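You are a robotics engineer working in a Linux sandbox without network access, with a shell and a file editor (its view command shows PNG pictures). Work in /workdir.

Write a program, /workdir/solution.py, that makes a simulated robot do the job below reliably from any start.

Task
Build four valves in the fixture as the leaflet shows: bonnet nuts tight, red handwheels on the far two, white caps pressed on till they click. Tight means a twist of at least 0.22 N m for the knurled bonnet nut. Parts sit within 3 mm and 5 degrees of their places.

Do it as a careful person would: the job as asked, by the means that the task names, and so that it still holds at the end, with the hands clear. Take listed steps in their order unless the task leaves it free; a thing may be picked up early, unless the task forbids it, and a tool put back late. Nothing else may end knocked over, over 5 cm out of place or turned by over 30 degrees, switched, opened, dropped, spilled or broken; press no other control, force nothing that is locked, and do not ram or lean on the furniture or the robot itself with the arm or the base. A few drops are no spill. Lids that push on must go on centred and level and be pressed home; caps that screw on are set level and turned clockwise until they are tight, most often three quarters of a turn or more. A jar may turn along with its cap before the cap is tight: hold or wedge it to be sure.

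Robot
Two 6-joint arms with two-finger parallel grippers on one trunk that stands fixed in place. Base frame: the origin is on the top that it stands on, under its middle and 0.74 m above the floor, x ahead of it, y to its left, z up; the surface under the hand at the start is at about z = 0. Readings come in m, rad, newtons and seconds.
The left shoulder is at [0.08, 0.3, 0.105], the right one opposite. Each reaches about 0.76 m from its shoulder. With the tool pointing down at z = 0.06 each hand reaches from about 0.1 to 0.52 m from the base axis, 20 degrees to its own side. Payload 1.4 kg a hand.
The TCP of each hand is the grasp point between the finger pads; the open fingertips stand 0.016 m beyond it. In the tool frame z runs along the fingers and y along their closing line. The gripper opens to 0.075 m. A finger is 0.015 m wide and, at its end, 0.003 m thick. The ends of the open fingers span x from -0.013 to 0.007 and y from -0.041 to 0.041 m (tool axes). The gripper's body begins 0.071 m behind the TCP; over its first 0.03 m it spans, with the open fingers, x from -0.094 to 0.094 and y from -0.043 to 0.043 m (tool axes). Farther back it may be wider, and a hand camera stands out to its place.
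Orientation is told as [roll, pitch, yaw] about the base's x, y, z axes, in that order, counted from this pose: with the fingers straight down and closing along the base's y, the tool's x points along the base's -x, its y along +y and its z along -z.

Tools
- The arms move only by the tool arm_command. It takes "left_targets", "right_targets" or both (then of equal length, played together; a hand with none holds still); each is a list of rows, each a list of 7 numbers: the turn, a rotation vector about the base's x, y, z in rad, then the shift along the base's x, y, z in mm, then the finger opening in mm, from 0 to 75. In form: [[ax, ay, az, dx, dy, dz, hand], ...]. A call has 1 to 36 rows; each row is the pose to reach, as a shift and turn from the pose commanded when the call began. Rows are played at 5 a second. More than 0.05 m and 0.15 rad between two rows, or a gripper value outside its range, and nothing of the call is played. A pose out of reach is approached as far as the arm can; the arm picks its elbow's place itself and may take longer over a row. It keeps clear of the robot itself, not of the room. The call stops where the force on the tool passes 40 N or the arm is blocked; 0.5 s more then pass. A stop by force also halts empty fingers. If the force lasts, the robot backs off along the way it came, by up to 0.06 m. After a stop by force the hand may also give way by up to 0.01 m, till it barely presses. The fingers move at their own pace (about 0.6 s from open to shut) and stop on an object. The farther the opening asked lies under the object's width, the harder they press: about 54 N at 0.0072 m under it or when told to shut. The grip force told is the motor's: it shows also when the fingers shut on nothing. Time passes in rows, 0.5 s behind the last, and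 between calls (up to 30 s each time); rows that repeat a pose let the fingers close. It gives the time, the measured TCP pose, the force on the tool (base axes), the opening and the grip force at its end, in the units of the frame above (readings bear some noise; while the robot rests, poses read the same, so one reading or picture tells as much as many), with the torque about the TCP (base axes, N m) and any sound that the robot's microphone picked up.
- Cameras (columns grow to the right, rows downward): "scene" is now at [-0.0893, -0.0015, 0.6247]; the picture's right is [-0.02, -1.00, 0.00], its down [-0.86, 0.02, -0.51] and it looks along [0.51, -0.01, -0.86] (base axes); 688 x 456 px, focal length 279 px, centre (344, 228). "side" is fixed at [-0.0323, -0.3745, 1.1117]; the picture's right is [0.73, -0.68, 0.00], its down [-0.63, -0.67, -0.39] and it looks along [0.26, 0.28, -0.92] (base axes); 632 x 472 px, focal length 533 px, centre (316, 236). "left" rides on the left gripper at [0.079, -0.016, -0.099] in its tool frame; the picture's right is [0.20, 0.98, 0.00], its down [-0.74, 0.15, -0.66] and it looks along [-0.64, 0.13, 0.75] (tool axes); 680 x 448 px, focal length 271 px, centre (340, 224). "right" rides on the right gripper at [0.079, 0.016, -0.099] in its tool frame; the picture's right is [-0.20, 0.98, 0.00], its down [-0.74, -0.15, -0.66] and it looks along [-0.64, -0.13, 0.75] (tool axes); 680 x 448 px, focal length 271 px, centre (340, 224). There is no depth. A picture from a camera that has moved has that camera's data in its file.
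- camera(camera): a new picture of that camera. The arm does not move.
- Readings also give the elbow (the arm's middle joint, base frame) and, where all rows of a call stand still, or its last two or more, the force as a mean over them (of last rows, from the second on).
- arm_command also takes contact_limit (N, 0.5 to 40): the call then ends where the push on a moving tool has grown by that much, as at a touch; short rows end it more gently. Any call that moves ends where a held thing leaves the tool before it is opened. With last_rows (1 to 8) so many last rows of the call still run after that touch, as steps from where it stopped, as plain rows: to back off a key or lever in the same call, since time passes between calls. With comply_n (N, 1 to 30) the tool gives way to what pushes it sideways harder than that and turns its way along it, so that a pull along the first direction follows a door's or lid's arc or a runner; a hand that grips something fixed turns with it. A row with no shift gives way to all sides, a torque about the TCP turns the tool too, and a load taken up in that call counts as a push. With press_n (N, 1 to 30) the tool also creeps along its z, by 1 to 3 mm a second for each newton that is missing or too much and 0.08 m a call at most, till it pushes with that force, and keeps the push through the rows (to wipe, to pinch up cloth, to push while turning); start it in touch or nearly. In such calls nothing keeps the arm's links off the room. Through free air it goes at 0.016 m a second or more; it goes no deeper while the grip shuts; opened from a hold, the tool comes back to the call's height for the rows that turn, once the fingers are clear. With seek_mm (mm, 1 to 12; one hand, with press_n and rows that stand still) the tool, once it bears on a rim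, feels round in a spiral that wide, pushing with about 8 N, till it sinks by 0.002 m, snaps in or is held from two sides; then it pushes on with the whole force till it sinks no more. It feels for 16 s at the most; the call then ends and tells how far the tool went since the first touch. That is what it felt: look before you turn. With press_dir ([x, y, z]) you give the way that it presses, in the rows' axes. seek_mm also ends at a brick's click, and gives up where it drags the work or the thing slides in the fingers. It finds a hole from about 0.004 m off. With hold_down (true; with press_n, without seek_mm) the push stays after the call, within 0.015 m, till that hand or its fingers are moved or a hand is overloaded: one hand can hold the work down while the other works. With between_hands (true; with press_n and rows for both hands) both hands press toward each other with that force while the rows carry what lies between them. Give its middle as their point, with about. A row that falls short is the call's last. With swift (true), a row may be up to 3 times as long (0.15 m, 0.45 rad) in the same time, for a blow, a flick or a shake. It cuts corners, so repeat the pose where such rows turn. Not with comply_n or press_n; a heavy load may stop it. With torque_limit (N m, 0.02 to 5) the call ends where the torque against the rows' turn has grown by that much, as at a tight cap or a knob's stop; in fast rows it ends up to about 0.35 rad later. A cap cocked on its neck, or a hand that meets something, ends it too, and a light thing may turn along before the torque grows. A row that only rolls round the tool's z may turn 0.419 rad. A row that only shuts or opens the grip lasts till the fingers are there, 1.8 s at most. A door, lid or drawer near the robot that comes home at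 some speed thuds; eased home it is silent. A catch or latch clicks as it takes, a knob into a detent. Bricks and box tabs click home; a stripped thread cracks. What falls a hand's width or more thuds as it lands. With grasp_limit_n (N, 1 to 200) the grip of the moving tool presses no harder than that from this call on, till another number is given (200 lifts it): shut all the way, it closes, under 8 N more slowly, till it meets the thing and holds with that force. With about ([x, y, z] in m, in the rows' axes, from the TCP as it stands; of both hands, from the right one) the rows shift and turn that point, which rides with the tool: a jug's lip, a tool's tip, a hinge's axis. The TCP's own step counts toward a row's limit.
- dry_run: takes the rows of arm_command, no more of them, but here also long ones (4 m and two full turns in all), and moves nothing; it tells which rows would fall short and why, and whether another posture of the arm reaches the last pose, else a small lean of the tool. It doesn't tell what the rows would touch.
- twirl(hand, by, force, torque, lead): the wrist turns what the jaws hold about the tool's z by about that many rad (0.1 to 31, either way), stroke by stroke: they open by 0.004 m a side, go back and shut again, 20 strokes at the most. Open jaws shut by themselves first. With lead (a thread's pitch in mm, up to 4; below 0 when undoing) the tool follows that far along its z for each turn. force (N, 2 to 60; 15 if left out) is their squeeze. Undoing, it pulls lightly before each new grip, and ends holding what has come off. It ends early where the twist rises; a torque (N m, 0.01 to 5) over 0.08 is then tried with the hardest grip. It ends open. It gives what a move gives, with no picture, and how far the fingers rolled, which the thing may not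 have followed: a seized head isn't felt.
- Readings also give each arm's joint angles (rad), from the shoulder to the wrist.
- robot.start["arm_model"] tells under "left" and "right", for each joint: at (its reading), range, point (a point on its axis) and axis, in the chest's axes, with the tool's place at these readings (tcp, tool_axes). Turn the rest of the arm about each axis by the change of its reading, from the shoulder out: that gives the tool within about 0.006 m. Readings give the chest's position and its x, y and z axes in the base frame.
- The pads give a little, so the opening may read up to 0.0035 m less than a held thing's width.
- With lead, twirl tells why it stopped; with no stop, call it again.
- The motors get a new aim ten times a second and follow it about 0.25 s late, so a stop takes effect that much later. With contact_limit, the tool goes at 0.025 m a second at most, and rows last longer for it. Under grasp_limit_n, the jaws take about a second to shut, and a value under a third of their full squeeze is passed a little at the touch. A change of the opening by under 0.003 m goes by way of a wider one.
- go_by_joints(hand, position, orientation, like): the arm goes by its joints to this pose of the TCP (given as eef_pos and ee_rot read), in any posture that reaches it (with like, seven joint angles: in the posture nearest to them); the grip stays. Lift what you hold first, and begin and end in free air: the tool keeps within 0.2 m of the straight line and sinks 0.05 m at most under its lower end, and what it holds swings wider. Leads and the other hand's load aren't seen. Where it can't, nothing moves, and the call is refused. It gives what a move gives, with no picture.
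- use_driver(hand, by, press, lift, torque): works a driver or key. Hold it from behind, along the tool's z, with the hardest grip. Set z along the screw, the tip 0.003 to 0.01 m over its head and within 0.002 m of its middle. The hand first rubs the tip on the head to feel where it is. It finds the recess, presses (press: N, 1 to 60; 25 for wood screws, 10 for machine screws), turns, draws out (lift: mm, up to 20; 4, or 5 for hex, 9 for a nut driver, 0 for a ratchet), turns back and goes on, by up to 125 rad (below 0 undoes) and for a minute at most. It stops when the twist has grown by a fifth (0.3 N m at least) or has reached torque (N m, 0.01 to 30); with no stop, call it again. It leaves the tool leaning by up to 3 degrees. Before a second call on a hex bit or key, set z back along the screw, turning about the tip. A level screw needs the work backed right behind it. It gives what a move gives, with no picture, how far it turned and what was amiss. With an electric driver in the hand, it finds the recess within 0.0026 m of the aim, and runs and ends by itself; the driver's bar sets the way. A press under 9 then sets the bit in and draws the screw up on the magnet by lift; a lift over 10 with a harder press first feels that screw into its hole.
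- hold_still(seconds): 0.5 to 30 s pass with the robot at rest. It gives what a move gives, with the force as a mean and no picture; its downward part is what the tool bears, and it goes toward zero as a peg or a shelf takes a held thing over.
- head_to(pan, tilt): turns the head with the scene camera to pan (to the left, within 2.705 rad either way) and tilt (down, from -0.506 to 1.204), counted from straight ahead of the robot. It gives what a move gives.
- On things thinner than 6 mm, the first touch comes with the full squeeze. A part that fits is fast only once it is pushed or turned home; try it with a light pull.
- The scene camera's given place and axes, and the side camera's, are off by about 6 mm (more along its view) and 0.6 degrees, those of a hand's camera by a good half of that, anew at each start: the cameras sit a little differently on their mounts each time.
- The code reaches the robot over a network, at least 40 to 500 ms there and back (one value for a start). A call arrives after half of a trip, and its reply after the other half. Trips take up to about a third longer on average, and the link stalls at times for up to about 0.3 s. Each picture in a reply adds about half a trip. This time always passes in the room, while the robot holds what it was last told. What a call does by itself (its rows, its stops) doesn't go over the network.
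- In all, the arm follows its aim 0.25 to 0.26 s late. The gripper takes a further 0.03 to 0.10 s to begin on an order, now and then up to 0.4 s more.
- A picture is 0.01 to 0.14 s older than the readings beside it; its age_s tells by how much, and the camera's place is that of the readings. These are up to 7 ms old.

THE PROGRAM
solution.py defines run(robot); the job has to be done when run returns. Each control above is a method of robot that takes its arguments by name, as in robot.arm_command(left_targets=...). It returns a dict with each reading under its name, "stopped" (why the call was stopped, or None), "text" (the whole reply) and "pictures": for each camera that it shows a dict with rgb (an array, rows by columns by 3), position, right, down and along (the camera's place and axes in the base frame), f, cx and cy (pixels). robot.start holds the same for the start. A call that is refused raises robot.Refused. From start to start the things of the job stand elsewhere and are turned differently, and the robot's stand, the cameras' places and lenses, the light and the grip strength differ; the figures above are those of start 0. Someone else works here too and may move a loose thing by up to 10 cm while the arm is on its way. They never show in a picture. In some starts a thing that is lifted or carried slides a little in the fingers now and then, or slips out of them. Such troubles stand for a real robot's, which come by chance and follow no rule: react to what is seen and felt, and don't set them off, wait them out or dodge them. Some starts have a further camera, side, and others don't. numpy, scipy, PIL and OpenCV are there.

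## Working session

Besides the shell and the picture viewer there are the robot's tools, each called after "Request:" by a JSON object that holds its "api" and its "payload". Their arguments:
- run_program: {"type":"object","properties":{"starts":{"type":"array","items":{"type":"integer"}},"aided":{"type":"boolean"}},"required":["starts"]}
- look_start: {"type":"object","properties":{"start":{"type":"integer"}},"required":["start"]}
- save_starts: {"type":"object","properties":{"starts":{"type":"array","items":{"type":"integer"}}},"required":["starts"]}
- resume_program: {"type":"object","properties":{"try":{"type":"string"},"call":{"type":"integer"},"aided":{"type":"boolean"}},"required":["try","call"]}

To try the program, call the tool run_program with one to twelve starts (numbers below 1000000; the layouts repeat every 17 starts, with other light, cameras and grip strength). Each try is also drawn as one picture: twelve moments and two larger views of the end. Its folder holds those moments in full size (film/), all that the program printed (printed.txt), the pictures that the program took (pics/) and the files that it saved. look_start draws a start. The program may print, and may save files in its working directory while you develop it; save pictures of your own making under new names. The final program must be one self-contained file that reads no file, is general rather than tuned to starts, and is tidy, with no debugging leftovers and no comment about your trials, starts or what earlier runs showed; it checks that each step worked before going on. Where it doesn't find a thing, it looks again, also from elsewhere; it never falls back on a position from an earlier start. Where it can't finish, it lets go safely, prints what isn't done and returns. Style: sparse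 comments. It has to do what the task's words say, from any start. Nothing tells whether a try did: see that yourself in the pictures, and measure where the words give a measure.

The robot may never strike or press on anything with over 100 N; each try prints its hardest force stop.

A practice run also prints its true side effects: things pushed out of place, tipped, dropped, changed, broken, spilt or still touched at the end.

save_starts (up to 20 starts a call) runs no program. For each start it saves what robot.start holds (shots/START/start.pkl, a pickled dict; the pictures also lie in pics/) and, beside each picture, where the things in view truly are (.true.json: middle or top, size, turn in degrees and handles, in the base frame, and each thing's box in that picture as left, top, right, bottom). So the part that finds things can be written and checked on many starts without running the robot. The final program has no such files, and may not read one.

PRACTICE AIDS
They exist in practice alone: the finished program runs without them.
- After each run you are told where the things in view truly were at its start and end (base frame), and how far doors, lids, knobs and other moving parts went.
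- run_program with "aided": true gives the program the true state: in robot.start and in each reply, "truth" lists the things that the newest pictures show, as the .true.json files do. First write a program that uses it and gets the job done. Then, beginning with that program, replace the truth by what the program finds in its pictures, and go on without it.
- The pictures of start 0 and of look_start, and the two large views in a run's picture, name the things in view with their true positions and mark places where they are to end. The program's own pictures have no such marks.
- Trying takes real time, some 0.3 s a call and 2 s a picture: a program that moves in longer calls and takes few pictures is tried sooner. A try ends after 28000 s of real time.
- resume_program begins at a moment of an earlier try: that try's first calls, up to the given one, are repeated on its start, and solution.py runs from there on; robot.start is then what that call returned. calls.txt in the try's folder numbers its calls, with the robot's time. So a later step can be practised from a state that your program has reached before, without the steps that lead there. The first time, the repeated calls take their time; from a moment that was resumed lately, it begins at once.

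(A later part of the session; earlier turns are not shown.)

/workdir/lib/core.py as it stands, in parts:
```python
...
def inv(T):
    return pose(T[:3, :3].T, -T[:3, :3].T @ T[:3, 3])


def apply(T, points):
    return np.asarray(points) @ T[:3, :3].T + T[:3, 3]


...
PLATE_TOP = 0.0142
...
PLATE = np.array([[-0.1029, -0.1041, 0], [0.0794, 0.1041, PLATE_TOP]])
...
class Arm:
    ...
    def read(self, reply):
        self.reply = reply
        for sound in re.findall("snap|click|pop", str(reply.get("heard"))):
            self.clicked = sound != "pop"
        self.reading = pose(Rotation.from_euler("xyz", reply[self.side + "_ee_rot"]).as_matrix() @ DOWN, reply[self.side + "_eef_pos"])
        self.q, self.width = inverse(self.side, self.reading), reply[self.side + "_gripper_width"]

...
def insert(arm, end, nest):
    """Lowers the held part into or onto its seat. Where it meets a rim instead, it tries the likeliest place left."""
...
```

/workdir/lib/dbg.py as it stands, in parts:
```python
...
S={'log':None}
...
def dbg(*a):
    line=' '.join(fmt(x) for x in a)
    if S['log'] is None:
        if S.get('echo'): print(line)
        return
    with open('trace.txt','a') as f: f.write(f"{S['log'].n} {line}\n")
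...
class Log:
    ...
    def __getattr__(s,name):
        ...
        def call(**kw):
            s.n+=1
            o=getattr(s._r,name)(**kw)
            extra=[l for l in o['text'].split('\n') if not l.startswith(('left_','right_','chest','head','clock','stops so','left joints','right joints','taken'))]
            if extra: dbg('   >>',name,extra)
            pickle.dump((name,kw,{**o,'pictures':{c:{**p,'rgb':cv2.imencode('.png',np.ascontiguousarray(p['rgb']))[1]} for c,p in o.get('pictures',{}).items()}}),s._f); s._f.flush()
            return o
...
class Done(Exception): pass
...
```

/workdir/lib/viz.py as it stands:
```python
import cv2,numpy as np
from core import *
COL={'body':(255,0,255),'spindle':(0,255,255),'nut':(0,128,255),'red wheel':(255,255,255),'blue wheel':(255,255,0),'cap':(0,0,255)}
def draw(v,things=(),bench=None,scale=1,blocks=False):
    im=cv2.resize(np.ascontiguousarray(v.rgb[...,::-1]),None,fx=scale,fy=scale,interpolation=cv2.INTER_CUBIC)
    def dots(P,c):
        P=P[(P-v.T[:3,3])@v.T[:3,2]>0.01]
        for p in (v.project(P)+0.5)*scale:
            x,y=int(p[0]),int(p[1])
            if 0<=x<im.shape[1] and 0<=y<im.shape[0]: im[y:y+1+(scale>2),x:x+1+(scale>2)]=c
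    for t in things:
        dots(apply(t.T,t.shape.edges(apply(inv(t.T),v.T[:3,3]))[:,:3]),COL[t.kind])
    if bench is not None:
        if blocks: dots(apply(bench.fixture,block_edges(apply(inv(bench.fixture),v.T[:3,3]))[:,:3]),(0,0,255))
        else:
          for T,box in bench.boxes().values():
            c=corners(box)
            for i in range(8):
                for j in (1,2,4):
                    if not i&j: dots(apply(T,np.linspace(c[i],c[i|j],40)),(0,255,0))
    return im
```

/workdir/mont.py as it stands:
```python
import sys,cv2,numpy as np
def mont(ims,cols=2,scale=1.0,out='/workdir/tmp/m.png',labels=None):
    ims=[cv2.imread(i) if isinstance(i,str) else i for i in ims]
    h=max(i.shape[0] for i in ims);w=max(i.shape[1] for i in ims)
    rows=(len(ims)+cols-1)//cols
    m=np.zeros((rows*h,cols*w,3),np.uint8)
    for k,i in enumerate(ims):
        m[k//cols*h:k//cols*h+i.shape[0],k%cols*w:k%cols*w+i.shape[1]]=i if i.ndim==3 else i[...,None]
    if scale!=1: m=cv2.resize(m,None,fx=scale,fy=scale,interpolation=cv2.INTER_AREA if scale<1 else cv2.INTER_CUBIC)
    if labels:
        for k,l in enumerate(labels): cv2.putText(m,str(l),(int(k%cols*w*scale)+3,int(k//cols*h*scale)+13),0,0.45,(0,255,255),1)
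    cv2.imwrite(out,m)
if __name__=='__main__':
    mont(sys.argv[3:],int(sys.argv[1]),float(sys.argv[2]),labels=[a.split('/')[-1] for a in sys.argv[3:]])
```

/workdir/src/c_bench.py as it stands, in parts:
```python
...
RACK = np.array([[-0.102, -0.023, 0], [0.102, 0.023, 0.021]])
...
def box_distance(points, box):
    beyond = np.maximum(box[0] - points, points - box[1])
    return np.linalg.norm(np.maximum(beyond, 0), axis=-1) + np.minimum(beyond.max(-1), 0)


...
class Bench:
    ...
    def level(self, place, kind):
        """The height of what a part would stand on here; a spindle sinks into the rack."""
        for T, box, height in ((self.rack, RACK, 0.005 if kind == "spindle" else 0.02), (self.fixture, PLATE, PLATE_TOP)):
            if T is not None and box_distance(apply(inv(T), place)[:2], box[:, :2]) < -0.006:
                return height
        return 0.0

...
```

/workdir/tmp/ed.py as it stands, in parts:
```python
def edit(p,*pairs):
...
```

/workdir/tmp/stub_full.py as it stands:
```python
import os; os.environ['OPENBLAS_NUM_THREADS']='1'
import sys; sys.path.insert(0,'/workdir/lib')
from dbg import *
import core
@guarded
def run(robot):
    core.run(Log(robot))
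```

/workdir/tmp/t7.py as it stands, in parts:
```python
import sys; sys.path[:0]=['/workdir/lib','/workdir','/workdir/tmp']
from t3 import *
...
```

```bash
cd /workdir; cat tmp/ed.py; cat tmp/t3.py; cat tmp/t9.py
```

```text
def edit(p,*pairs):
    p='/workdir/src/'+p; s=open(p).read()
    for pair in pairs:
        if len(pair)==2:
            old,new=pair; assert s.count(old)==1,(p,s.count(old),old); s=s.replace(old,new)
        else:
            a,b,new=pair; assert s.count(a)==1,(p,s.count(a),a); i=s.index(a); j=s.index(b,i) if b else len(s); s=s[:i]+new+s[j:]
    open(p,'w').write(s)
import sys; sys.path[:0]=['/workdir/lib','/workdir']
from dbg import *
from core import *
from viz import *
from mont import mont
NAMES={'nickel-plated valve body':'body','valve spindle':'spindle','red handwheel':'red wheel','blue handwheel':'blue wheel','knurled bonnet nut':'nut','white spindle cap':'cap'}
def survey(run):
    L=load(run); r=Replay(L)
    arms=[Arm(r,s) for s in BASES]; b=open_bench(r,arms); views=[]
    sc=Bench.note_rack(b,View(L[r.n][2]['pictures']['scene'])) if b.rack is None else 1
    for n in range(r.n+1,min(len(L),72)):
        name,kw,o=L[n]
        if name=='arm_command':
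            for a in arms: a.read(o)
        if name=='camera':
            if kw['camera']=='scene': v=View(o['pictures']['scene'])
            else:
                a=arms[kw['camera']=='right']; r.n=n-1; v=a.look()
                if abs(a.q[1:5]-lookout(0)[1:5]).max()>0.08:
                    c=a.sight_fixture(v,True)
                    if c is not None: a.learn(c)
                    else: print('  no sight',n)
                    continue
            s=b.note(v); views.append((n,v,[Thing(t.kind,t.T,t.merit) for t in s]))
    return L,b,views,sc
if __name__=='__main__':
  for st in sys.argv[1:]:
    L,b,views,sc=survey('006_start'+st)
    tr=L[0][2]['truth']
    if isinstance(tr,dict): tr=sum(tr.values(),[])
    T=[(NAMES[t['name']],np.array(t['centre'])) for t in tr if t['name'] in NAMES]
    print(st,'rack',round(sc,2),b.leaflet is not None,[sum(t.kind==k for t in b.loose) for k in SHAPES])
    for k,p in T:
        if not any(t.kind==k and gap(t.middle,p)<0.03 for t in b.loose): print('   missed',k,p)
    for t in b.loose:
        if not any(t.kind==k and gap(t.middle,p)<0.03 for k,p in T) and (t.kind not in('cap','nut')) or not t.upright: print('   extra',t.kind,t.middle.round(3),round(t.merit,2),round(tilt_of(t.T),2))
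    pickle.dump((b,[(n,v.rgb,v.T,v.f,v.centre,s) for n,v,s in views]),open(f'tmp/sv{st}.pkl','wb'))
    cv2.imwrite(f'tmp/sv{st}.png',draw(views[2][1],b.loose,b))
import sys; sys.path[:0]=['/workdir/lib','/workdir']
from dbg import *
from viz import *
import core
from mont import mont
ims=[];lab=[]
old=core.identify
def ident(view,kinds,level,blob,origin,free):
    r=old(view,kinds,level,blob,origin,free)
    c=view.on_level(np.argwhere(blob).mean(0)[::-1]+origin,0.02)
    if gap(c,p)<0.04:
        w=free[origin[1]:origin[1]+blob.shape[0],origin[0]:origin[0]+blob.shape[1]]
        print(n,kinds,[round(max(match_outline(view,SHAPES[k],R,level(k),blob,origin,w)[0] for R in ways_to_lie(k)[f]),2) for k in kinds for f in (0,1)],r and (r.kind,r.middle.round(3),round(r.merit,2),r.T[:3,2].round(2)))
        im=view.rgb[origin[1]:origin[1]+blob.shape[0],origin[0]:origin[0]+blob.shape[1],::-1].copy(); im[...,2]|=blob*160; im[w==0]//=2
        ims.append(cv2.resize(im,None,fx=200/max(im.shape),fy=200/max(im.shape),interpolation=0)); lab.append(n)
    return r
core.identify=ident
for st,p in zip(sys.argv[1::2],sys.argv[2::2]):
    b,views=pickle.load(open(f'tmp/sv{st}.pkl','rb')); p=np.r_[[float(x) for x in p.split(',')],0.02]; print(st,len(views),b.rack[:3,3],b.stand()[:3,3])
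    for a in b.arms: a.q=a.rest
    for n,rgb,T,f,c,s in views:
        v=View(dict(rgb=rgb,f=f,cx=c[0]+.5,cy=c[1]+.5,right=T[:3,0],down=T[:3,1],along=T[:3,2],position=T[:3,3]))
        b.note(v,p)
mont(ims,7,1,labels=lab)
```

```bash
cd /workdir; cat > /tmp/e.py <<'E'
import sys; sys.path.insert(0,'/workdir/tmp')
from ed import edit
edit('c_bench.py',
('''        for T, box, height in ((self.rack, RACK, 0.005 if kind == "spindle" else 0.02), (self.fixture, PLATE, PLATE_TOP)):
            if T is not None and box_distance(apply(inv(T), place)[:2], box[:, :2]) < -0.006:
''','''        in_rack = (0.005, 0.002) if kind == "spindle" else (0.02, -0.006)
        for T, box, height, margin in ((self.rack, RACK, *in_rack), (self.fixture, PLATE, PLATE_TOP, -0.006)):
            if T is not None and box_distance(apply(inv(T), place)[:2], box[:, :2]) < margin:
'''))
E
python3 /tmp/e.py
python3 - <<'E'
p='/workdir/lib/dbg.py'; s=open(p).read()
s=s.replace("            s.n+=1\n            o=getattr(s._r,name)(**kw)","            s.n+=1\n            if s.n>S.get('cap',1250): raise Done('call cap')\n            o=getattr(s._r,name)(**kw)")
open(p,'w').write(s)
E
python3 build.py; cp tmp/stub_full.py solution.py; (for s in 16 10 3 0; do python3 tmp/t3.py $s & done; wait); nproc; free -g; df -h /workdir; du -sh runs
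```

```text
10 rack 1 True [2, 4, 4, 1, 2, 5]
   missed red wheel [ 0.378 -0.684  0.007]
   missed body [ 0.155 -0.418  0.025]
   missed body [ 0.127 -0.532  0.025]
   extra spindle [ 0.031 -0.137  0.015] 0.42 1.38
   extra cap [ 0.172 -0.392  0.008] 0.18 1.57
16 rack 1 True [3, 5, 4, 1, 2, 4]
   missed red wheel [ 0.287 -0.62   0.007]
   missed body [ 0.119 -0.451  0.025]
   extra nut [ 0.279 -0.482  0.018] 0.07 1.57
   extra spindle [0.452 0.005 0.02 ] 0.41 1.38
0 rack 1 True [4, 4, 4, 2, 3, 4]
   extra blue wheel [ 0.297 -0.866  0.022] 0.15 1.57
3 rack 1 True [4, 3, 4, 2, 2, 4]
   missed spindle [0.136 0.178 0.015]
   extra spindle [0.2   0.373 0.032] 1.13 0.0
2
               total        used        free      shared  buff/cache   available
Mem:               3           0           3           0           0           3
Swap:              0           0           0
Filesystem      Size  Used Avail Use% Mounted on
/dev/vda        252G  4.1G   78G   5% /
2.1G	runs
```

Request:
{"api": "run_program", "payload": {"starts": [0,1,2,3,4,5,7,9,10,11,12,16], "aided": true}}

```text
start 0: the program ran to its end; ended at 1625 s after 1025 calls; force stops 0; side effects: none; picture: runs/015_start0/film.png
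truly, at the start (base frame, m): nickel-plated valve body middle [0.154, 0.183, 0.025], turned 84.0 degrees; valve spindle middle [0.23, 0.155, 0.032], turned -124.0 degrees; red handwheel middle [0.504, -0.164, 0.007], turned -139.0 degrees; nickel-plated valve body middle [0.507, 0.026, 0.025], turned -171.0 degrees; valve spindle middle [0.149, -0.073, 0.032], turned 61.0 degrees; red handwheel middle [0.428, -0.568, 0.007], turned 162.0 degrees; nickel-plated valve body middle [0.215, -0.239, 0.025], turned 51.0 degrees; valve spindle middle [0.305, 0.235, 0.032], turned 175.0 degrees; blue handwheel middle [0.407, -0.482, 0.007], turned -148.0 degrees; nickel-plated valve body middle [0.561, -0.4, 0.025], turned 163.0 degrees; valve spindle middle [0.432, 0.195, 0.032], turned -13.0 degrees; blue handwheel middle [0.473, -0.246, 0.007], turned 26.0 degrees; knurled bonnet nut middle [0.149, -0.138, 0.009], turned -115.0 degrees; white spindle cap middle [0.341, 0.38, 0.007], turned 129.0 degrees; knurled bonnet nut middle [0.351, -0.222, 0.009], turned 127.0 degrees; white spindle cap middle [0.141, 0.283, 0.007], turned 174.0 degrees
truly, at the end (base frame, m): nickel-plated valve body middle [0.262, -0.105, 0.039], turned -91.0 degrees; valve spindle middle [0.371, -0.105, 0.075], turned -176.0 degrees; red handwheel middle [0.37, 0.006, 0.09], turned -10.0 degrees; nickel-plated valve body middle [0.262, 0.005, 0.039], turned -91.0 degrees; valve spindle middle [0.274, -0.105, 0.075], turned 4.0 degrees; red handwheel middle [0.37, -0.104, 0.09], turned -75.0 degrees; nickel-plated valve body middle [0.358, -0.105, 0.039], turned -91.0 degrees; valve spindle middle [0.37, 0.006, 0.075], turned 129.0 degrees; blue handwheel middle [0.274, 0.005, 0.09],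 turned -89.0 degrees; nickel-plated valve body middle [0.358, 0.005, 0.039], turned -91.0 degrees; valve spindle middle [0.274, 0.005, 0.075], turned -75.0 degrees; blue handwheel middle [0.275, -0.105, 0.09], turned 26.0 degrees; knurled bonnet nut middle [0.274, 0.005, 0.066], turned 30.0 degrees; white spindle cap middle [0.274, 0.005, 0.104], turned 39.0 degrees; knurled bonnet nut middle [0.37, -0.105, 0.066], turned -24.0 degrees; white spindle cap middle [0.371, -0.105, 0.104], turned 5.0 degrees
the body slipped out of the fingers; trying again
the body is not between the fingers; trying again
the part is not where it was seen; trying again
the part is not where it was seen; trying again
the nut does not go into its seat; trying again
no way to get at the red wheel; trying again
body: done
spindle: done
nut: done
red wheel: done
blue wheel: done
cap: done

start 1: the program ran to its end; ended at 1125 s after 736 calls; force stops 0; side effects: none; picture: runs/015_start1/film.png
truly, at the start (base frame, m): nickel-plated valve body middle [0.484, 0.385, 0.025], turned -83.0 degrees; valve spindle middle [0.22, 0.519, 0.032], turned -30.0 degrees; red handwheel middle [0.324, -0.056, 0.007], turned 78.0 degrees; nickel-plated valve body middle [0.411, -0.028, 0.025], turned -99.0 degrees; valve spindle middle [0.411, 0.34, 0.032], turned -153.0 degrees; red handwheel middle [0.503, -0.23, 0.007], turned 5.0 degrees; nickel-plated valve body middle [0.065, 0.112, 0.025], turned -145.0 degrees; valve spindle middle [0.22, 0.395, 0.032], turned 97.0 degrees; blue handwheel middle [0.427, -0.331, 0.007], turned 127.0 degrees; nickel-plated valve body middle [0.027, -0.15, 0.025], turned 105.0 degrees; valve spindle middle [0.279, 0.539, 0.032],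 turned 68.0 degrees; blue handwheel middle [0.427, -0.164, 0.007], turned -68.0 degrees; knurled bonnet nut middle [0.209, -0.143, 0.009], turned 146.0 degrees; white spindle cap middle [0.36, 0.517, 0.007], turned -34.0 degrees; knurled bonnet nut middle [0.091, -0.051, 0.009], turned -114.0 degrees; white spindle cap middle [0.401, 0.226, 0.007], turned 88.0 degrees
truly, at the end (base frame, m): nickel-plated valve body middle [0.212, 0.155, 0.039], turned -92.0 degrees; valve spindle middle [0.32, 0.045, 0.075], turned -127.0 degrees; red handwheel middle [0.32, 0.154, 0.09], turned 78.0 degrees; nickel-plated valve body middle [0.308, 0.155, 0.039], turned -91.0 degrees; valve spindle middle [0.32, 0.155, 0.075], turned 176.0 degrees; red handwheel middle [0.32, 0.045, 0.09], turned 65.0 degrees; nickel-plated valve body middle [0.308, 0.045, 0.039], turned -91.0 degrees; valve spindle middle [0.224, 0.155, 0.075], turned 8.0 degrees; blue handwheel middle [0.224, 0.155, 0.09], turned -157.0 degrees; nickel-plated valve body middle [0.212, 0.045, 0.039], turned -92.0 degrees; valve spindle middle [0.224, 0.045, 0.075], turned -30.0 degrees; blue handwheel middle [0.224, 0.045, 0.09], turned -68.0 degrees; knurled bonnet nut middle [0.224, 0.155, 0.066], turned -19.0 degrees; white spindle cap middle [0.32, 0.155, 0.104], turned -125.0 degrees; knurled bonnet nut middle [0.32, 0.155, 0.066], turned 18.0 degrees; white spindle cap middle [0.224, 0.155, 0.104], turned 72.0 degrees
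body: done
spindle: done
nut: done
red wheel: done
blue wheel: done
cap: done

start 2: the program ran to its end; ended at 1236 s after 709 calls; force stops 0; side effects: none; picture: runs/015_start2/film.png
truly, at the start (base frame, m): nickel-plated valve body middle [0.233, 0.406, 0.025], turned -165.0 degrees; valve spindle middle [0.471, 0.112, 0.032], turned -110.0 degrees; red handwheel middle [0.448, -0.085, 0.007], turned 16.0 degrees; nickel-plated valve body middle [0.09, 0.14, 0.025], turned -26.0 degrees; valve spindle middle [0.401, 0.498, 0.032], turned -129.0 degrees; red handwheel middle [0.231, -0.274, 0.007], turned 7.0 degrees; nickel-plated valve body middle [0.213, -0.162, 0.025], turned -43.0 degrees; valve spindle middle [0.46, 0.174, 0.032], turned -93.0 degrees; blue handwheel middle [0.461, -0.397, 0.007], turned -157.0 degrees; nickel-plated valve body middle [0.162, -0.049, 0.025], turned 117.0 degrees; valve spindle middle [0.524, 0.305, 0.032], turned -142.0 degrees; blue handwheel middle [0.438, -0.221, 0.007], turned 113.0 degrees; knurled bonnet nut middle [0.503, 0.002, 0.009], turned -87.0 degrees; white spindle cap middle [0.178, 0.225, 0.007], turned -69.0 degrees; knurled bonnet nut middle [0.309, -0.104, 0.009], turned 66.0 degrees; white spindle cap middle [0.502, 0.219, 0.007], turned -77.0 degrees
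truly, at the end (base frame, m): nickel-plated valve body middle [0.358, 0.104, 0.039], turned -91.0 degrees; valve spindle middle [0.37, -0.005, 0.075], turned -110.0 degrees; red handwheel middle [0.369, 0.104, 0.09], turned 60.0 degrees; nickel-plated valve body middle [0.262, 0.105, 0.039], turned -91.0 degrees; valve spindle middle [0.274, 0.105, 0.075], turned 152.0 degrees; red handwheel middle [0.369, -0.004, 0.09], turned 81.0 degrees; nickel-plated valve body middle [0.262, -0.005, 0.039], turned -91.0 degrees; valve spindle middle [0.273, -0.006, 0.075], turned -140.0 degrees; blue handwheel middle [0.274, 0.105, 0.09], turned -98.0 degrees; nickel-plated valve body middle [0.358, -0.005, 0.039], turned -91.0 degrees; blue handwheel middle [0.274, -0.006, 0.09], turned 113.0 degrees; knurled bonnet nut middle [0.37, 0.104, 0.066], turned 63.0 degrees; white spindle cap middle [0.37, 0.104, 0.104], turned -100.0 degrees; knurled bonnet nut middle [0.274, 0.105, 0.066], turned -71.0 degrees; white spindle cap middle [0.273, -0.006, 0.104], turned -107.0 degrees; knurled bonnet nut middle [0.37, -0.005, 0.066], turned -29.0 degrees
body: done
spindle: done
nut: done
red wheel: done
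blue wheel: done
cap: done

start 3: the program ran to its end; ended at 794 s after 498 calls; force stops 0; side effects: none; picture: runs/015_start3/film.png
truly, at the start (base frame, m): nickel-plated valve body middle [0.169, 0.116, 0.025], turned -71.0 degrees; valve spindle middle [0.213, 0.204, 0.032], turned -11.0 degrees; red handwheel middle [0.465, 0.005, 0.007], turned 54.0 degrees; nickel-plated valve body middle [0.481, 0.335, 0.025], turned -169.0 degrees; red handwheel middle [0.308, -0.329, 0.007], turned -5.0 degrees; nickel-plated valve body middle [0.306, -0.161, 0.025], turned -15.0 degrees; valve spindle middle [0.136, 0.178, 0.015], turned -115.0 degrees; blue handwheel middle [0.437, -0.351, 0.007], turned -51.0 degrees; nickel-plated valve body middle [0.156, -0.005, 0.025], turned 163.0 degrees; valve spindle middle [0.434, 0.206, 0.032], turned 106.0 degrees; blue handwheel middle [0.414, -0.226, 0.007], turned -36.0 degrees; knurled bonnet nut middle [0.513, -0.156, 0.009], turned -9.0 degrees; white spindle cap middle [0.469, 0.445, 0.007], turned -37.0 degrees; knurled bonnet nut middle [0.152, -0.173, 0.009], turned 154.0 degrees; white spindle cap middle [0.437, 0.096, 0.007], turned 164.0 degrees; knurled bonnet nut middle [0.301, -0.252, 0.009], turned -98.0 degrees
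truly, at the end (base frame, m): nickel-plated valve body middle [0.262, 0.105, 0.039], turned -89.0 degrees; valve spindle middle [0.273, -0.004, 0.075], turned 4.0 degrees; red handwheel middle [0.465, 0.005, 0.007], turned 54.0 degrees; nickel-plated valve body middle [0.261, -0.004, 0.039], turned -90.0 degrees; valve spindle middle [0.274, 0.105, 0.075], turned 121.0 degrees; red handwheel middle [0.308, -0.329, 0.007], turned -5.0 degrees; nickel-plated valve body middle [0.358, -0.004, 0.039], turned -90.0 degrees; valve spindle middle [0.135, 0.177, 0.015], turned -115.0 degrees; blue handwheel middle [0.437, -0.351, 0.007], turned -51.0 degrees; nickel-plated valve body middle [0.357, 0.105, 0.039], turned -90.0 degrees; valve spindle middle [0.369, 0.105, 0.075], turned 91.0 degrees; blue handwheel middle [0.414, -0.226, 0.007], turned -36.0 degrees; knurled bonnet nut middle [0.513, -0.156, 0.009], turned -9.0 degrees; white spindle cap middle [0.469, 0.445, 0.007], turned -37.0 degrees; knurled bonnet nut middle [0.152, -0.173, 0.009], turned 154.0 degrees; white spindle cap middle [0.437, 0.096, 0.007], turned 164.0 degrees
the part is not where it was seen; trying again
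the fingers did not close on the spindle; trying again
the fingers did not close on the spindle; trying again
the fingers did not close on the spindle; trying again
the fingers did not close on the spindle; trying again
the fingers did not close on the spindle; trying again
the fingers did not close on the spindle; trying again
the part is not where it was seen; trying again
the part is not where it was seen; trying again
the part is not where it was seen; trying again
the part is not where it was seen; trying again
the part is not where it was seen; trying again
the part is not where it was seen; trying again
giving up: not every spindle could be found and fitted
body: done
spindle: NOT DONE at far right
nut: NOT DONE at far left, far right, near left, near right
red wheel: NOT DONE at far left, far right
blue wheel: NOT DONE at near left, near right
cap: NOT DONE at far left, far right, near left, near right

start 4: the program ran to its end; ended at 516 s after 360 calls; force stops 0; side effects: none; picture: runs/015_start4/film.png
truly, at the start (base frame, m): nickel-plated valve body middle [0.07, 0.47, 0.025], turned -130.0 degrees; valve spindle middle [0.201, 0.61, 0.032], turned 130.0 degrees; red handwheel middle [0.446, 0.172, 0.007], turned 154.0 degrees; nickel-plated valve body middle [0.459, 0.642, 0.025], turned 62.0 degrees; valve spindle middle [0.416, 0.409, 0.032], turned 159.0 degrees; red handwheel middle [0.442, -0.123, 0.007], turned -137.0 degrees; nickel-plated valve body middle [0.167, 0.244, 0.025], turned -82.0 degrees; valve spindle middle [0.198, 0.326, 0.032], turned -47.0 degrees; blue handwheel middle [0.254, -0.259, 0.007], turned -162.0 degrees; nickel-plated valve body middle [0.338, 0.004, 0.025], turned -68.0 degrees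; valve spindle middle [0.475, 0.259, 0.032], turned 66.0 degrees; blue handwheel middle [0.456, 0.074, 0.007], turned 47.0 degrees; knurled bonnet nut middle [0.208, 0.126, 0.009], turned 131.0 degrees; white spindle cap middle [0.5, 0.414, 0.007], turned 71.0 degrees; knurled bonnet nut middle [0.499, -0.005, 0.009], turned -178.0 degrees; white spindle cap middle [0.302, 0.485, 0.007], turned -20.0 degrees
truly, at the end (base frame, m): nickel-plated valve body middle [0.09, 0.453, 0.018], turned -5.0 degrees; valve spindle middle [0.201, 0.61, 0.032], turned 130.0 degrees; red handwheel middle [0.446, 0.172, 0.007], turned 154.0 degrees; nickel-plated valve body middle [0.358, 0.195, 0.039], turned -90.0 degrees; valve spindle middle [0.416, 0.409, 0.032], turned 159.0 degrees; red handwheel middle [0.442, -0.123, 0.007], turned -137.0 degrees; nickel-plated valve body middle [0.262, 0.306, 0.039], turned -90.0 degrees; valve spindle middle [0.198, 0.326, 0.032], turned -47.0 degrees; blue handwheel middle [0.254, -0.259, 0.007], turned -162.0 degrees; nickel-plated valve body middle [0.261, 0.195, 0.039], turned -90.0 degrees; valve spindle middle [0.475, 0.259, 0.032], turned 66.0 degrees; blue handwheel middle [0.456, 0.074, 0.007], turned 47.0 degrees; knurled bonnet nut middle [0.208, 0.126, 0.009], turned 131.0 degrees; white spindle cap middle [0.5, 0.414, 0.007], turned 71.0 degrees; knurled bonnet nut middle [0.499, -0.005, 0.009], turned -178.0 degrees; white spindle cap middle [0.302, 0.485, 0.007], turned -20.0 degrees
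the body slipped out of the fingers; trying again
the body slipped out of the fingers; trying again
the body is not between the fingers; trying again
the part is not where it was seen; trying again
the part is not where it was seen; trying again
no way to get at the body; trying again
giving up: not every body could be found and fitted
body: NOT DONE at far left
spindle: NOT DONE at far left, far right, near left, near right
nut: NOT DONE at far left, far right, near left, near right
red wheel: NOT DONE at far left, far right
blue wheel: NOT DONE at near left, near right
cap: NOT DONE at far left, far right, near left, near right

start 5: the program ran to its end; ended at 1681 s after 1088 calls; force stops 1, the hardest at 40 N; side effects: none; picture: runs/015_start5/film.png
truly, at the start (base frame, m): nickel-plated valve body middle [0.264, 0.354, 0.025], turned -84.0 degrees; valve spindle middle [0.181, 0.229, 0.032], turned -88.0 degrees; red handwheel middle [0.244, -0.108, 0.007], turned 160.0 degrees; nickel-plated valve body middle [0.143, 0.133, 0.025], turned 83.0 degrees; valve spindle middle [0.587, 0.223, 0.032], turned 61.0 degrees; red handwheel middle [0.488, -0.317, 0.007], turned 162.0 degrees; nickel-plated valve body middle [0.176, -0.195, 0.025], turned 152.0 degrees; valve spindle middle [0.417, 0.218, 0.032], turned -92.0 degrees; blue handwheel middle [0.362, -0.385, 0.007], turned 150.0 degrees; nickel-plated valve body middle [0.273, -0.218, 0.025], turned 73.0 degrees; valve spindle middle [0.419, 0.264, 0.032], turned 113.0 degrees; blue handwheel middle [0.414, -0.144, 0.007], turned 140.0 degrees; knurled bonnet nut middle [0.18, -0.036, 0.009], turned -115.0 degrees; white spindle cap middle [0.441, 0.112, 0.007], turned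 -101.0 degrees; knurled bonnet nut middle [0.14, -0.107, 0.009], turned 66.0 degrees; white spindle cap middle [0.483, 0.068, 0.007], turned 54.0 degrees
truly, at the end (base frame, m): nickel-plated valve body middle [0.358, 0.105, 0.039], turned -91.0 degrees; valve spindle middle [0.274, 0.106, 0.075], turned -136.0 degrees; red handwheel middle [0.369, 0.106, 0.09], turned 175.0 degrees; nickel-plated valve body middle [0.358, -0.005, 0.039], turned -91.0 degrees; valve spindle middle [0.37, -0.006, 0.075], turned 7.0 degrees; red handwheel middle [0.37, -0.005, 0.09], turned 162.0 degrees; nickel-plated valve body middle [0.262, 0.105, 0.039], turned -92.0 degrees; valve spindle middle [0.369, 0.105, 0.075], turned -68.0 degrees; blue handwheel middle [0.14, -0.053, 0.076], turned 178.0 degrees; nickel-plated valve body middle [0.128, -0.047, 0.025], turned -115.0 degrees; valve spindle middle [0.14, -0.053, 0.061], turned 57.0 degrees; blue handwheel middle [0.273, 0.106, 0.09], turned 170.0 degrees; knurled bonnet nut middle [0.37, 0.105, 0.066], turned 19.0 degrees; white spindle cap middle [0.14, -0.053, 0.09], turned -152.0 degrees; knurled bonnet nut middle [0.274, 0.105, 0.066], turned -73.0 degrees; white spindle cap middle [0.369, 0.105, 0.104], turned 99.0 degrees
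the cap does not sit right; trying again
the cap does not click; trying again
the part is not where it was seen; trying again
the part is not where it was seen; trying again
no way to get at the cap; trying again
the part is not where it was seen; trying again
the part is not where it was seen; trying again
the part is not where it was seen; trying again
the part is not where it was seen; trying again
the part is not where it was seen; trying again
the part is not where it was seen; trying again
the part is not where it was seen; trying again
no way to get at the cap; trying again
the part is not where it was seen; trying again
no way to get at the cap; trying again
no way to get at the cap; trying again
the part is not where it was seen; trying again
the cap is not between the fingers; trying again
the part is not where it was seen; trying again
the part is not where it was seen; trying again
giving up: not every cap could be found and fitted
body: done
spindle: done
nut: done
red wheel: done
blue wheel: done
cap: NOT DONE at far right, near right

start 7: the program ran to its end; ended at 1416 s after 846 calls; force stops 0; side effects: none; picture: runs/015_start7/film.png
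truly, at the start (base frame, m): nickel-plated valve body middle [-0.003, 0.456, 0.025], turned -116.0 degrees; valve spindle middle [0.4, 0.395, 0.032], turned -106.0 degrees; red handwheel middle [0.391, 0.064, 0.007], turned -23.0 degrees; nickel-plated valve body middle [0.179, 0.323, 0.025], turned 1.0 degrees; valve spindle middle [0.357, 0.316, 0.032], turned 23.0 degrees; red handwheel middle [0.358, -0.132, 0.007], turned -77.0 degrees; nickel-plated valve body middle [0.116, 0.003, 0.025], turned 139.0 degrees; valve spindle middle [0.332, 0.525, 0.032], turned 15.0 degrees; blue handwheel middle [0.341, -0.306, 0.007], turned -18.0 degrees; nickel-plated valve body middle [0.187, -0.296, 0.025], turned 114.0 degrees; valve spindle middle [0.021, 0.146, 0.032], turned -180.0 degrees; blue handwheel middle [0.052, -0.122, 0.007], turned 65.0 degrees; knurled bonnet nut middle [0.361, 0.218, 0.009], turned -121.0 degrees; white spindle cap middle [0.433, 0.479, 0.007], turned 114.0 degrees; knurled bonnet nut middle [0.292, -0.058, 0.009], turned -2.0 degrees; white spindle cap middle [0.375, 0.164, 0.007], turned 55.0 degrees
truly, at the end (base frame, m): nickel-plated valve body middle [0.258, 0.205, 0.039], turned -92.0 degrees; valve spindle middle [0.27, 0.205, 0.075], turned -153.0 degrees; red handwheel middle [0.271, 0.205, 0.09], turned -69.0 degrees; nickel-plated valve body middle [0.258, 0.094, 0.039], turned -91.0 degrees; valve spindle middle [0.174, 0.095, 0.075], turned -24.0 degrees; red handwheel middle [0.27, 0.093, 0.09], turned -61.0 degrees; nickel-plated valve body middle [0.162, 0.095, 0.039], turned -91.0 degrees; valve spindle middle [0.27, 0.094, 0.075], turned -46.0 degrees; blue handwheel middle [0.174, 0.095, 0.09], turned 87.0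 degrees; nickel-plated valve body middle [0.162, 0.205, 0.039], turned -91.0 degrees; valve spindle middle [0.174, 0.205, 0.075], turned -165.0 degrees; blue handwheel middle [0.174, 0.205, 0.09], turned 19.0 degrees; knurled bonnet nut middle [0.174, 0.205, 0.066], turned 72.0 degrees; white spindle cap middle [0.27, 0.094, 0.104], turned 38.0 degrees; knurled bonnet nut middle [0.27, 0.205, 0.066], turned 175.0 degrees; white spindle cap middle [0.174, 0.205, 0.104], turned 114.0 degrees
body: done
spindle: done
nut: done
red wheel: done
blue wheel: done
cap: done

start 9: the program ran to its end; ended at 1492 s after 1001 calls; force stops 0; side effects: none; picture: runs/015_start9/film.png
truly, at the start (base frame, m): nickel-plated valve body middle [0.328, 0.23, 0.025], turned 166.0 degrees; valve spindle middle [0.474, -0.043, 0.032], turned -15.0 degrees; red handwheel middle [0.505, -0.332, 0.007], turned -61.0 degrees; nickel-plated valve body middle [0.121, 0.005, 0.025], turned -154.0 degrees; valve spindle middle [0.53, -0.042, 0.032], turned -149.0 degrees; red handwheel middle [0.121, -0.486, 0.007], turned -43.0 degrees; nickel-plated valve body middle [0.503, -0.237, 0.025], turned -47.0 degrees; valve spindle middle [0.204, -0.087, 0.032], turned -122.0 degrees; blue handwheel middle [0.379, -0.73, 0.007], turned -24.0 degrees; nickel-plated valve body middle [0.161, -0.365, 0.025], turned -92.0 degrees; valve spindle middle [0.275, -0.033, 0.032], turned -98.0 degrees; blue handwheel middle [0.355, -0.559, 0.007], turned -125.0 degrees; knurled bonnet nut middle [0.429, -0.122, 0.009], turned 177.0 degrees; white spindle cap middle [0.175, -0.172, 0.007], turned 26.0 degrees; knurled bonnet nut middle [0.356, -0.45, 0.009], turned -78.0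 degrees; white spindle cap middle [0.414, -0.042, 0.007], turned 144.0 degrees
truly, at the end (base frame, m): nickel-plated valve body middle [0.357, -0.196, 0.039], turned -90.0 degrees; valve spindle middle [0.37, -0.305, 0.075], turned -37.0 degrees; red handwheel middle [0.368, -0.195, 0.09], turned -82.0 degrees; nickel-plated valve body middle [0.262, -0.195, 0.039], turned -91.0 degrees; valve spindle middle [0.369, -0.196, 0.075], turned -149.0 degrees; red handwheel middle [0.37, -0.305, 0.09], turned -14.0 degrees; nickel-plated valve body middle [0.262, -0.305, 0.039], turned -91.0 degrees; valve spindle middle [0.274, -0.306, 0.075], turned 176.0 degrees; blue handwheel middle [0.274, -0.194, 0.09], turned 51.0 degrees; nickel-plated valve body middle [0.358, -0.305, 0.039], turned -91.0 degrees; valve spindle middle [0.275, -0.195, 0.075], turned -99.0 degrees; blue handwheel middle [0.274, -0.306, 0.09], turned -96.0 degrees; knurled bonnet nut middle [0.274, -0.195, 0.066], turned -21.0 degrees; white spindle cap middle [0.275, -0.195, 0.104], turned -49.0 degrees; knurled bonnet nut middle [0.37, -0.305, 0.066], turned 75.0 degrees; white spindle cap middle [0.274, -0.306, 0.104], turned 143.0 degrees
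the nut does not go into its seat; trying again
the nut is not between the fingers; trying again
body: done
spindle: done
nut: done
red wheel: done
blue wheel: done
cap: done

start 10: the program ran to its end; ended at 870 s after 614 calls; force stops 0; side effects: none; picture: runs/015_start10/film.png
truly, at the start (base frame, m): nickel-plated valve body middle [0.153, 0.04, 0.025], turned 96.0 degrees; valve spindle middle [0.401, 0.153, 0.032], turned 66.0 degrees; red handwheel middle [0.405, -0.41, 0.007], turned 153.0 degrees; nickel-plated valve body middle [0.491, 0.072, 0.025], turned -35.0 degrees; valve spindle middle [0.506, -0.248, 0.032], turned -91.0 degrees; red handwheel middle [0.378, -0.684, 0.007], turned -124.0 degrees; nickel-plated valve body middle [0.155, -0.418, 0.025], turned 45.0 degrees; valve spindle middle [0.229, 0.191, 0.032], turned -97.0 degrees; blue handwheel middle [0.477, -0.68, 0.007], turned -104.0 degrees; nickel-plated valve body middle [0.127, -0.532, 0.025], turned -33.0 degrees; valve spindle middle [0.033, -0.14, 0.015], turned 6.0 degrees; blue handwheel middle [0.38, -0.504, 0.007], turned -131.0 degrees; knurled bonnet nut middle [0.175, -0.123, 0.009], turned -135.0 degrees; white spindle cap middle [0.258, -0.071, 0.007], turned -173.0 degrees; knurled bonnet nut middle [0.506, -0.319, 0.009], turned 120.0 degrees; white spindle cap middle [0.495, -0.129, 0.007], turned -98.0 degrees
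truly, at the end (base frame, m): nickel-plated valve body middle [0.262, -0.306, 0.039], turned -90.0 degrees; valve spindle middle [0.37, -0.303, 0.075], turned -11.0 degrees; red handwheel middle [0.405, -0.41, 0.007], turned 153.0 degrees; nickel-plated valve body middle [0.261, -0.195, 0.039], turned -90.0 degrees; valve spindle middle [0.275, -0.306, 0.075], turned -91.0 degrees; red handwheel middle [0.378, -0.684, 0.007], turned -124.0 degrees; nickel-plated valve body middle [0.363, -0.195, 0.043], turned 90.0 degrees; valve spindle middle [0.273, -0.195, 0.075], turned -141.0 degrees; blue handwheel middle [0.477, -0.68, 0.007], turned -104.0 degrees; nickel-plated valve body middle [0.357, -0.304, 0.039], turned -90.0 degrees; valve spindle middle [0.101, -0.141, 0.015], turned 10.0 degrees; blue handwheel middle [0.38, -0.504, 0.007], turned -131.0 degrees; knurled bonnet nut middle [0.175, -0.123, 0.009], turned -135.0 degrees; white spindle cap middle [0.258, -0.071, 0.007], turned -173.0 degrees; knurled bonnet nut middle [0.506, -0.319, 0.009], turned 120.0 degrees; white spindle cap middle [0.495, -0.129, 0.007], turned -98.0 degrees
the body slipped out of the fingers; trying again
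no way to get at the body; trying again
the arm was stopped on its way; trying again
no way to get at the body; trying again
the fingers did not close on the spindle; trying again
the fingers did not close on the spindle; trying again
the fingers did not close on the spindle; trying again
the fingers did not close on the spindle; trying again
the fingers did not close on the spindle; trying again
the fingers did not close on the spindle; trying again
giving up: not every spindle could be found and fitted
body: done
spindle: NOT DONE at far left
nut: NOT DONE at far left, far right, near left, near right
red wheel: NOT DONE at far left, far right
blue wheel: NOT DONE at near left, near right
cap: NOT DONE at far left, far right, near left, near right

start 11: the program ran to its end; ended at 1326 s after 850 calls; force stops 0; side effects: none; picture: runs/015_start11/film.png
truly, at the start (base frame, m): nickel-plated valve body middle [0.341, 0.48, 0.025], turned 177.0 degrees; valve spindle middle [0.167, 0.013, 0.032], turned 175.0 degrees; red handwheel middle [0.442, -0.014, 0.007], turned -11.0 degrees; nickel-plated valve body middle [0.501, 0.394, 0.025], turned -116.0 degrees; valve spindle middle [0.506, 0.307, 0.032], turned -131.0 degrees; red handwheel middle [0.523, -0.249, 0.007], turned -61.0 degrees; nickel-plated valve body middle [0.214, -0.217, 0.025], turned 151.0 degrees; valve spindle middle [0.268, 0.23, 0.032], turned 59.0 degrees; blue handwheel middle [0.431, -0.435, 0.007], turned -25.0 degrees; nickel-plated valve body middle [0.271, -0.357, 0.025], turned -14.0 degrees; valve spindle middle [0.42, 0.191, 0.032], turned -135.0 degrees; blue handwheel middle [0.344, -0.133, 0.007], turned 179.0 degrees; knurled bonnet nut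 middle [0.521, -0.013, 0.009], turned -134.0 degrees; white spindle cap middle [0.103, 0.168, 0.007], turned 145.0 degrees; knurled bonnet nut middle [0.458, 0.108, 0.009], turned 44.0 degrees; white spindle cap middle [0.522, 0.058, 0.007], turned -56.0 degrees
truly, at the end (base frame, m): nickel-plated valve body middle [0.358, 0.105, 0.039], turned -91.0 degrees; valve spindle middle [0.273, -0.005, 0.075], turned 173.0 degrees; red handwheel middle [0.37, 0.105, 0.09], turned -56.0 degrees; nickel-plated valve body middle [0.262, 0.105, 0.039], turned -91.0 degrees; valve spindle middle [0.37, 0.104, 0.075], turned -163.0 degrees; red handwheel middle [0.37, -0.006, 0.09], turned -45.0 degrees; nickel-plated valve body middle [0.262, -0.005, 0.039], turned -91.0 degrees; valve spindle middle [0.273, 0.105, 0.075], turned 25.0 degrees; blue handwheel middle [0.273, -0.005, 0.09], turned 5.0 degrees; nickel-plated valve body middle [0.358, -0.005, 0.039], turned -91.0 degrees; valve spindle middle [0.37, -0.006, 0.075], turned -142.0 degrees; blue handwheel middle [0.274, 0.105, 0.09], turned 151.0 degrees; knurled bonnet nut middle [0.37, 0.105, 0.066], turned 119.0 degrees; white spindle cap middle [0.37, 0.104, 0.104], turned 160.0 degrees; knurled bonnet nut middle [0.274, 0.105, 0.066], turned -152.0 degrees; white spindle cap middle [0.37, -0.006, 0.104], turned -101.0 degrees
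the way is out of reach; trying again
body: done
spindle: done
nut: done
red wheel: done
blue wheel: done
cap: done

start 12: the program ran to its end; ended at 1451 s after 918 calls; force stops 0; side effects: none; picture: runs/015_start12/film.png
truly, at the start (base frame, m): nickel-plated valve body middle [0.151, 0.237, 0.025], turned 105.0 degrees; valve spindle middle [0.461, 0.261, 0.032], turned -18.0 degrees; red handwheel middle [0.417, -0.085, 0.007], turned 97.0 degrees; nickel-plated valve body middle [0.127, 0.05, 0.025], turned -130.0 degrees; valve spindle middle [0.269, 0.333, 0.032], turned 20.0 degrees; red handwheel middle [0.462, -0.221, 0.007], turned 101.0 degrees; nickel-plated valve body middle [0.295, -0.15, 0.025], turned -55.0 degrees; valve spindle middle [0.303, 0.249, 0.032], turned -91.0 degrees; blue handwheel middle [0.41, -0.42, 0.007], turned -170.0 degrees; nickel-plated valve body middle [0.18, -0.341, 0.025], turned -48.0 degrees; valve spindle middle [0.571, 0.279, 0.032], turned -119.0 degrees; blue handwheel middle [0.197, -0.219, 0.007], turned 144.0 degrees; knurled bonnet nut middle [0.13, -0.081, 0.009], turned 106.0 degrees; white spindle cap middle [0.463, 0.115, 0.007], turned 147.0 degrees; knurled bonnet nut middle [0.506, -0.003, 0.009], turned 161.0 degrees; white spindle cap middle [0.453, 0.06, 0.007], turned 99.0 degrees
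truly, at the end (base frame, m): nickel-plated valve body middle [0.358, 0.105, 0.039], turned -91.0 degrees; valve spindle middle [0.274, -0.006, 0.075], turned -26.0 degrees; red handwheel middle [0.417, -0.085, 0.007], turned 97.0 degrees; nickel-plated valve body middle [0.262, 0.105, 0.039], turned -91.0 degrees; valve spindle middle [0.274, 0.106, 0.075], turned -42.0 degrees; red handwheel middle [0.462, -0.221, 0.007], turned 101.0 degrees; nickel-plated valve body middle [0.262, -0.005, 0.039], turned -92.0 degrees; valve spindle middle [0.37, 0.104, 0.075], turned -121.0 degrees; blue handwheel middle [0.41, -0.42, 0.007], turned -170.0 degrees; nickel-plated valve body middle [0.358, -0.006, 0.039], turned -92.0 degrees; valve spindle middle [0.37, -0.006, 0.075], turned -133.0 degrees; blue handwheel middle [0.197, -0.219, 0.007], turned 144.0 degrees; knurled bonnet nut middle [0.148, -0.107, 0.009], turned 107.0 degrees; white spindle cap middle [0.463, 0.115, 0.007], turned 147.0 degrees; knurled bonnet nut middle [0.274, 0.105, 0.066], turned -22.0 degrees; white spindle cap middle [0.453, 0.06, 0.007], turned 99.0 degrees
the spindle has turned in the fingers; trying again
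the nut slipped out of the fingers; trying again
the nut lies the other way round; trying again
the part is not where it was seen; trying again
the nut lies the other way round; trying again
the nut lies the other way round; trying again
no way to get at the nut; trying again
the nut lies the other way round; trying again
the nut lies the other way round; trying again
the part is not where it was seen; trying again
the nut lies the other way round; trying again
the part is not where it was seen; trying again
giving up: not every nut could be found and fitted
body: done
spindle: done
nut: NOT DONE at far left
red wheel: NOT DONE at far left, far right
blue wheel: NOT DONE at near left, near right
cap: NOT DONE at far left, far right, near left, near right

start 16: the program ran to its end; ended at 1646 s after 921 calls; force stops 0; side effects: none; picture: runs/015_start16/film.png
truly, at the start (base frame, m): nickel-plated valve body middle [0.302, 0.197, 0.025], turned -2.0 degrees; valve spindle middle [0.522, 0.067, 0.032], turned 139.0 degrees; red handwheel middle [0.462, -0.244, 0.007], turned 17.0 degrees; nickel-plated valve body middle [0.145, -0.16, 0.025], turned -8.0 degrees; valve spindle middle [0.238, 0.02, 0.032], turned -10.0 degrees; red handwheel middle [0.287, -0.62, 0.007], turned -123.0 degrees; nickel-plated valve body middle [0.204, -0.333, 0.025], turned 63.0 degrees; valve spindle middle [0.277, -0.033, 0.032], turned 126.0 degrees; blue handwheel middle [0.589, -0.588, 0.007], turned -107.0 degrees; nickel-plated valve body middle [0.119, -0.451, 0.025], turned 147.0 degrees; valve spindle middle [0.42, 0.029, 0.037], turned 88.0 degrees; blue handwheel middle [0.45, -0.416, 0.007], turned -118.0 degrees; knurled bonnet nut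 middle [0.287, -0.409, 0.009], turned 134.0 degrees; white spindle cap middle [0.377, 0.172, 0.007], turned 24.0 degrees; knurled bonnet nut middle [0.453, -0.094, 0.009], turned -171.0 degrees; white spindle cap middle [0.057, 0.065, 0.007], turned 18.0 degrees
truly, at the end (base frame, m): nickel-plated valve body middle [0.262, -0.096, 0.039], turned -91.0 degrees; valve spindle middle [0.274, -0.097, 0.075], turned 96.0 degrees; red handwheel middle [0.37, -0.095, 0.09], turned 31.0 degrees; nickel-plated valve body middle [0.358, -0.205, 0.039], turned -91.0 degrees; valve spindle middle [0.274, -0.206, 0.075], turned -11.0 degrees; red handwheel middle [0.37, -0.205, 0.09], turned -64.0 degrees; nickel-plated valve body middle [0.358, -0.095, 0.039], turned -91.0 degrees; valve spindle middle [0.37, -0.205, 0.075], turned 68.0 degrees; blue handwheel middle [0.274, -0.096, 0.09], turned -62.0 degrees; nickel-plated valve body middle [0.262, -0.205, 0.039], turned -91.0 degrees; valve spindle middle [0.371, -0.095, 0.075], turned 98.0 degrees; blue handwheel middle [0.274, -0.206, 0.09], turned -104.0 degrees; knurled bonnet nut middle [0.274, -0.096, 0.066], turned 12.0 degrees; white spindle cap middle [0.37, -0.205, 0.104], turned -6.0 degrees; knurled bonnet nut middle [0.37, -0.205, 0.066], turned 50.0 degrees; white spindle cap middle [0.371, -0.095, 0.104], turned -12.0 degrees
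the nut does not go into its seat; trying again
body: done
spindle: done
nut: done
red wheel: done
blue wheel: done
cap: done
```

```bash
cd /workdir; mkdir -p tmp/src_015; cp src/* tmp/src_015/; for s in 3 4; do echo == $s; grep -nE 'FETCH|FASTEN|PUSH|SLID|TROUBLE|GIVING UP|SEARCH|>> (arm|twirl)' runs/015_start$s/trace.txt | cut -d: -f2- | cut -c1-200; done; cat snaps.py
```

```text
== 3
72 FETCH left body [181.4 121.3 28.5]
93 FETCH left body [152.5 -16.4 24.8]
113 FETCH left body [484.8 325.1 25.1]
136 FETCH right body [309.6 -149.7 24.9]
139 TROUBLE the part is not where it was seen
145 FETCH right body [378.4 -121.0 24.3]
165 FETCH left spindle [199.2 372.3 32.3]
189 FETCH left spindle [435.2 208.0 31.9]
208 FETCH left spindle [214.2 205.0 32.1]
228 FETCH left spindle [137.1 178.2 14.3]
237 TROUBLE the fingers did not close on the spindle
243 FETCH left spindle [137.0 178.8 13.8]
252 TROUBLE the fingers did not close on the spindle
258 FETCH left spindle [136.7 178.4 13.7]
265 TROUBLE the fingers did not close on the spindle
271 FETCH left spindle [136.5 177.9 13.5]
278 TROUBLE the fingers did not close on the spindle
284 FETCH left spindle [136.6 178.1 13.9]
291 TROUBLE the fingers did not close on the spindle
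297 FETCH left spindle [136.1 177.7 13.9]
304 TROUBLE the fingers did not close on the spindle
310 FETCH SEARCH spindle [array([0.137, 0.178, 0.014])]
317 FETCH right spindle [119.1 192.7 10.8]
320 TROUBLE the part is not where it was seen
327 FETCH left spindle [119.1 192.7 10.8]
328 PUSH
331 TROUBLE the part is not where it was seen
337 FETCH right spindle [119.1 192.7 10.8]
341 TROUBLE the part is not where it was seen
348 FETCH SEARCH spindle [array([0.133, 0.179, 0.016]), array([0.119, 0.193, 0.011])]
379 FETCH SEARCH spindle [array([0.137, 0.178, 0.014]), array([0.119, 0.193, 0.011])]
409 FETCH right spindle [552.6 -430.4 15.0]
411 TROUBLE the part is not where it was seen
417 FETCH right spindle [552.6 -430.4 15.0]
419 TROUBLE the part is not where it was seen
425 FETCH right spindle [552.6 -430.4 15.0]
427 TROUBLE the part is not where it was seen
433 FETCH SEARCH spindle [array([0.137, 0.178, 0.014]), array([0.122, 0.189, 0.011]), array([ 0.553, -0.43 ,  0.015])]
440 FETCH SEARCH spindle [array([0.137, 0.178, 0.014]), array([0.122, 0.189, 0.011]), array([ 0.553, -0.43 ,  0.015])]
470 FETCH SEARCH spindle [array([0.137, 0.178, 0.014]), array([0.122, 0.189, 0.011]), array([ 0.553, -0.43 ,  0.015])]
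498 GIVING UP not every spindle could be found and fitted
== 4
74 FETCH left body [345.9 5.7 25.4]
97 FETCH left body [73.8 457.3 27.1]
108 TROUBLE the body slipped out of the fingers
114 FETCH left body [75.5 453.0 25.6]
127    >> arm_command ['stopped in row 9 (left hand): the held thing left the tool; the commanded pose is now the measured one']
127 TROUBLE the body slipped out of the fingers
133 FETCH left body [66.0 454.0 27.6]
140 TROUBLE the body is not between the fingers
147 FETCH left body [175.8 242.0 25.5]
172 FETCH left body [443.7 651.8 25.5]
199 FETCH left body [83.3 445.1 23.7]
202 TROUBLE the part is not where it was seen
209 FETCH left body [89.9 446.4 22.0]
212 TROUBLE the part is not where it was seen
218 FETCH left body [82.9 450.7 23.6]
221 TROUBLE no way to get at the body
227 FETCH SEARCH body [array([0.099, 0.447, 0.028])]
234 FETCH SEARCH body [array([0.099, 0.447, 0.028])]
264 FETCH SEARCH body [array([0.086, 0.443, 0.026])]
294 FETCH SEARCH body [array([0.086, 0.443, 0.026])]
300 FETCH SEARCH body [array([0.086, 0.443, 0.026])]
330 FETCH SEARCH body [array([0.086, 0.443, 0.026])]
360 GIVING UP not every body could be found and fitted
# snaps.py run cols scale crop(all|x0,y0,x1,y1) n|a-b|tag ... -> tmp/m.png with model overlays
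import sys; sys.path[:0]=['/workdir/lib','/workdir']
from dbg import *
from viz import *
from mont import mont
run,cols,scale,crop=sys.argv[1:5]; scale=float(scale)
L=load(run); R=records(f'/workdir/runs/{run}/snaps.pkl'); ims=[];lab=[]
tags=[a for a in sys.argv[5:] if not a[0].isdigit()]; idx=[]
for a in sys.argv[5:]:
    if a[0].isdigit(): x=a.split('-'); idx+=range(int(x[0]),int(x[-1])+1)
for n,tag,T,things in R:
    if (not idx or n in idx) and (not tags or tag in tags):
        v=View(list(L[n][2]['pictures'].values())[0]); v.T=T
        im=draw(v,[Thing(k,P) for k,P in things],scale=scale)
        if crop!='all':
            x0,y0,x1,y1=(int(int(c)*scale) for c in crop.split(',')); im=im[y0:y1,x0:x1]
        ims.append(im); lab.append(f'{n} {tag}')
mont(ims,int(cols),1,labels=lab)
```

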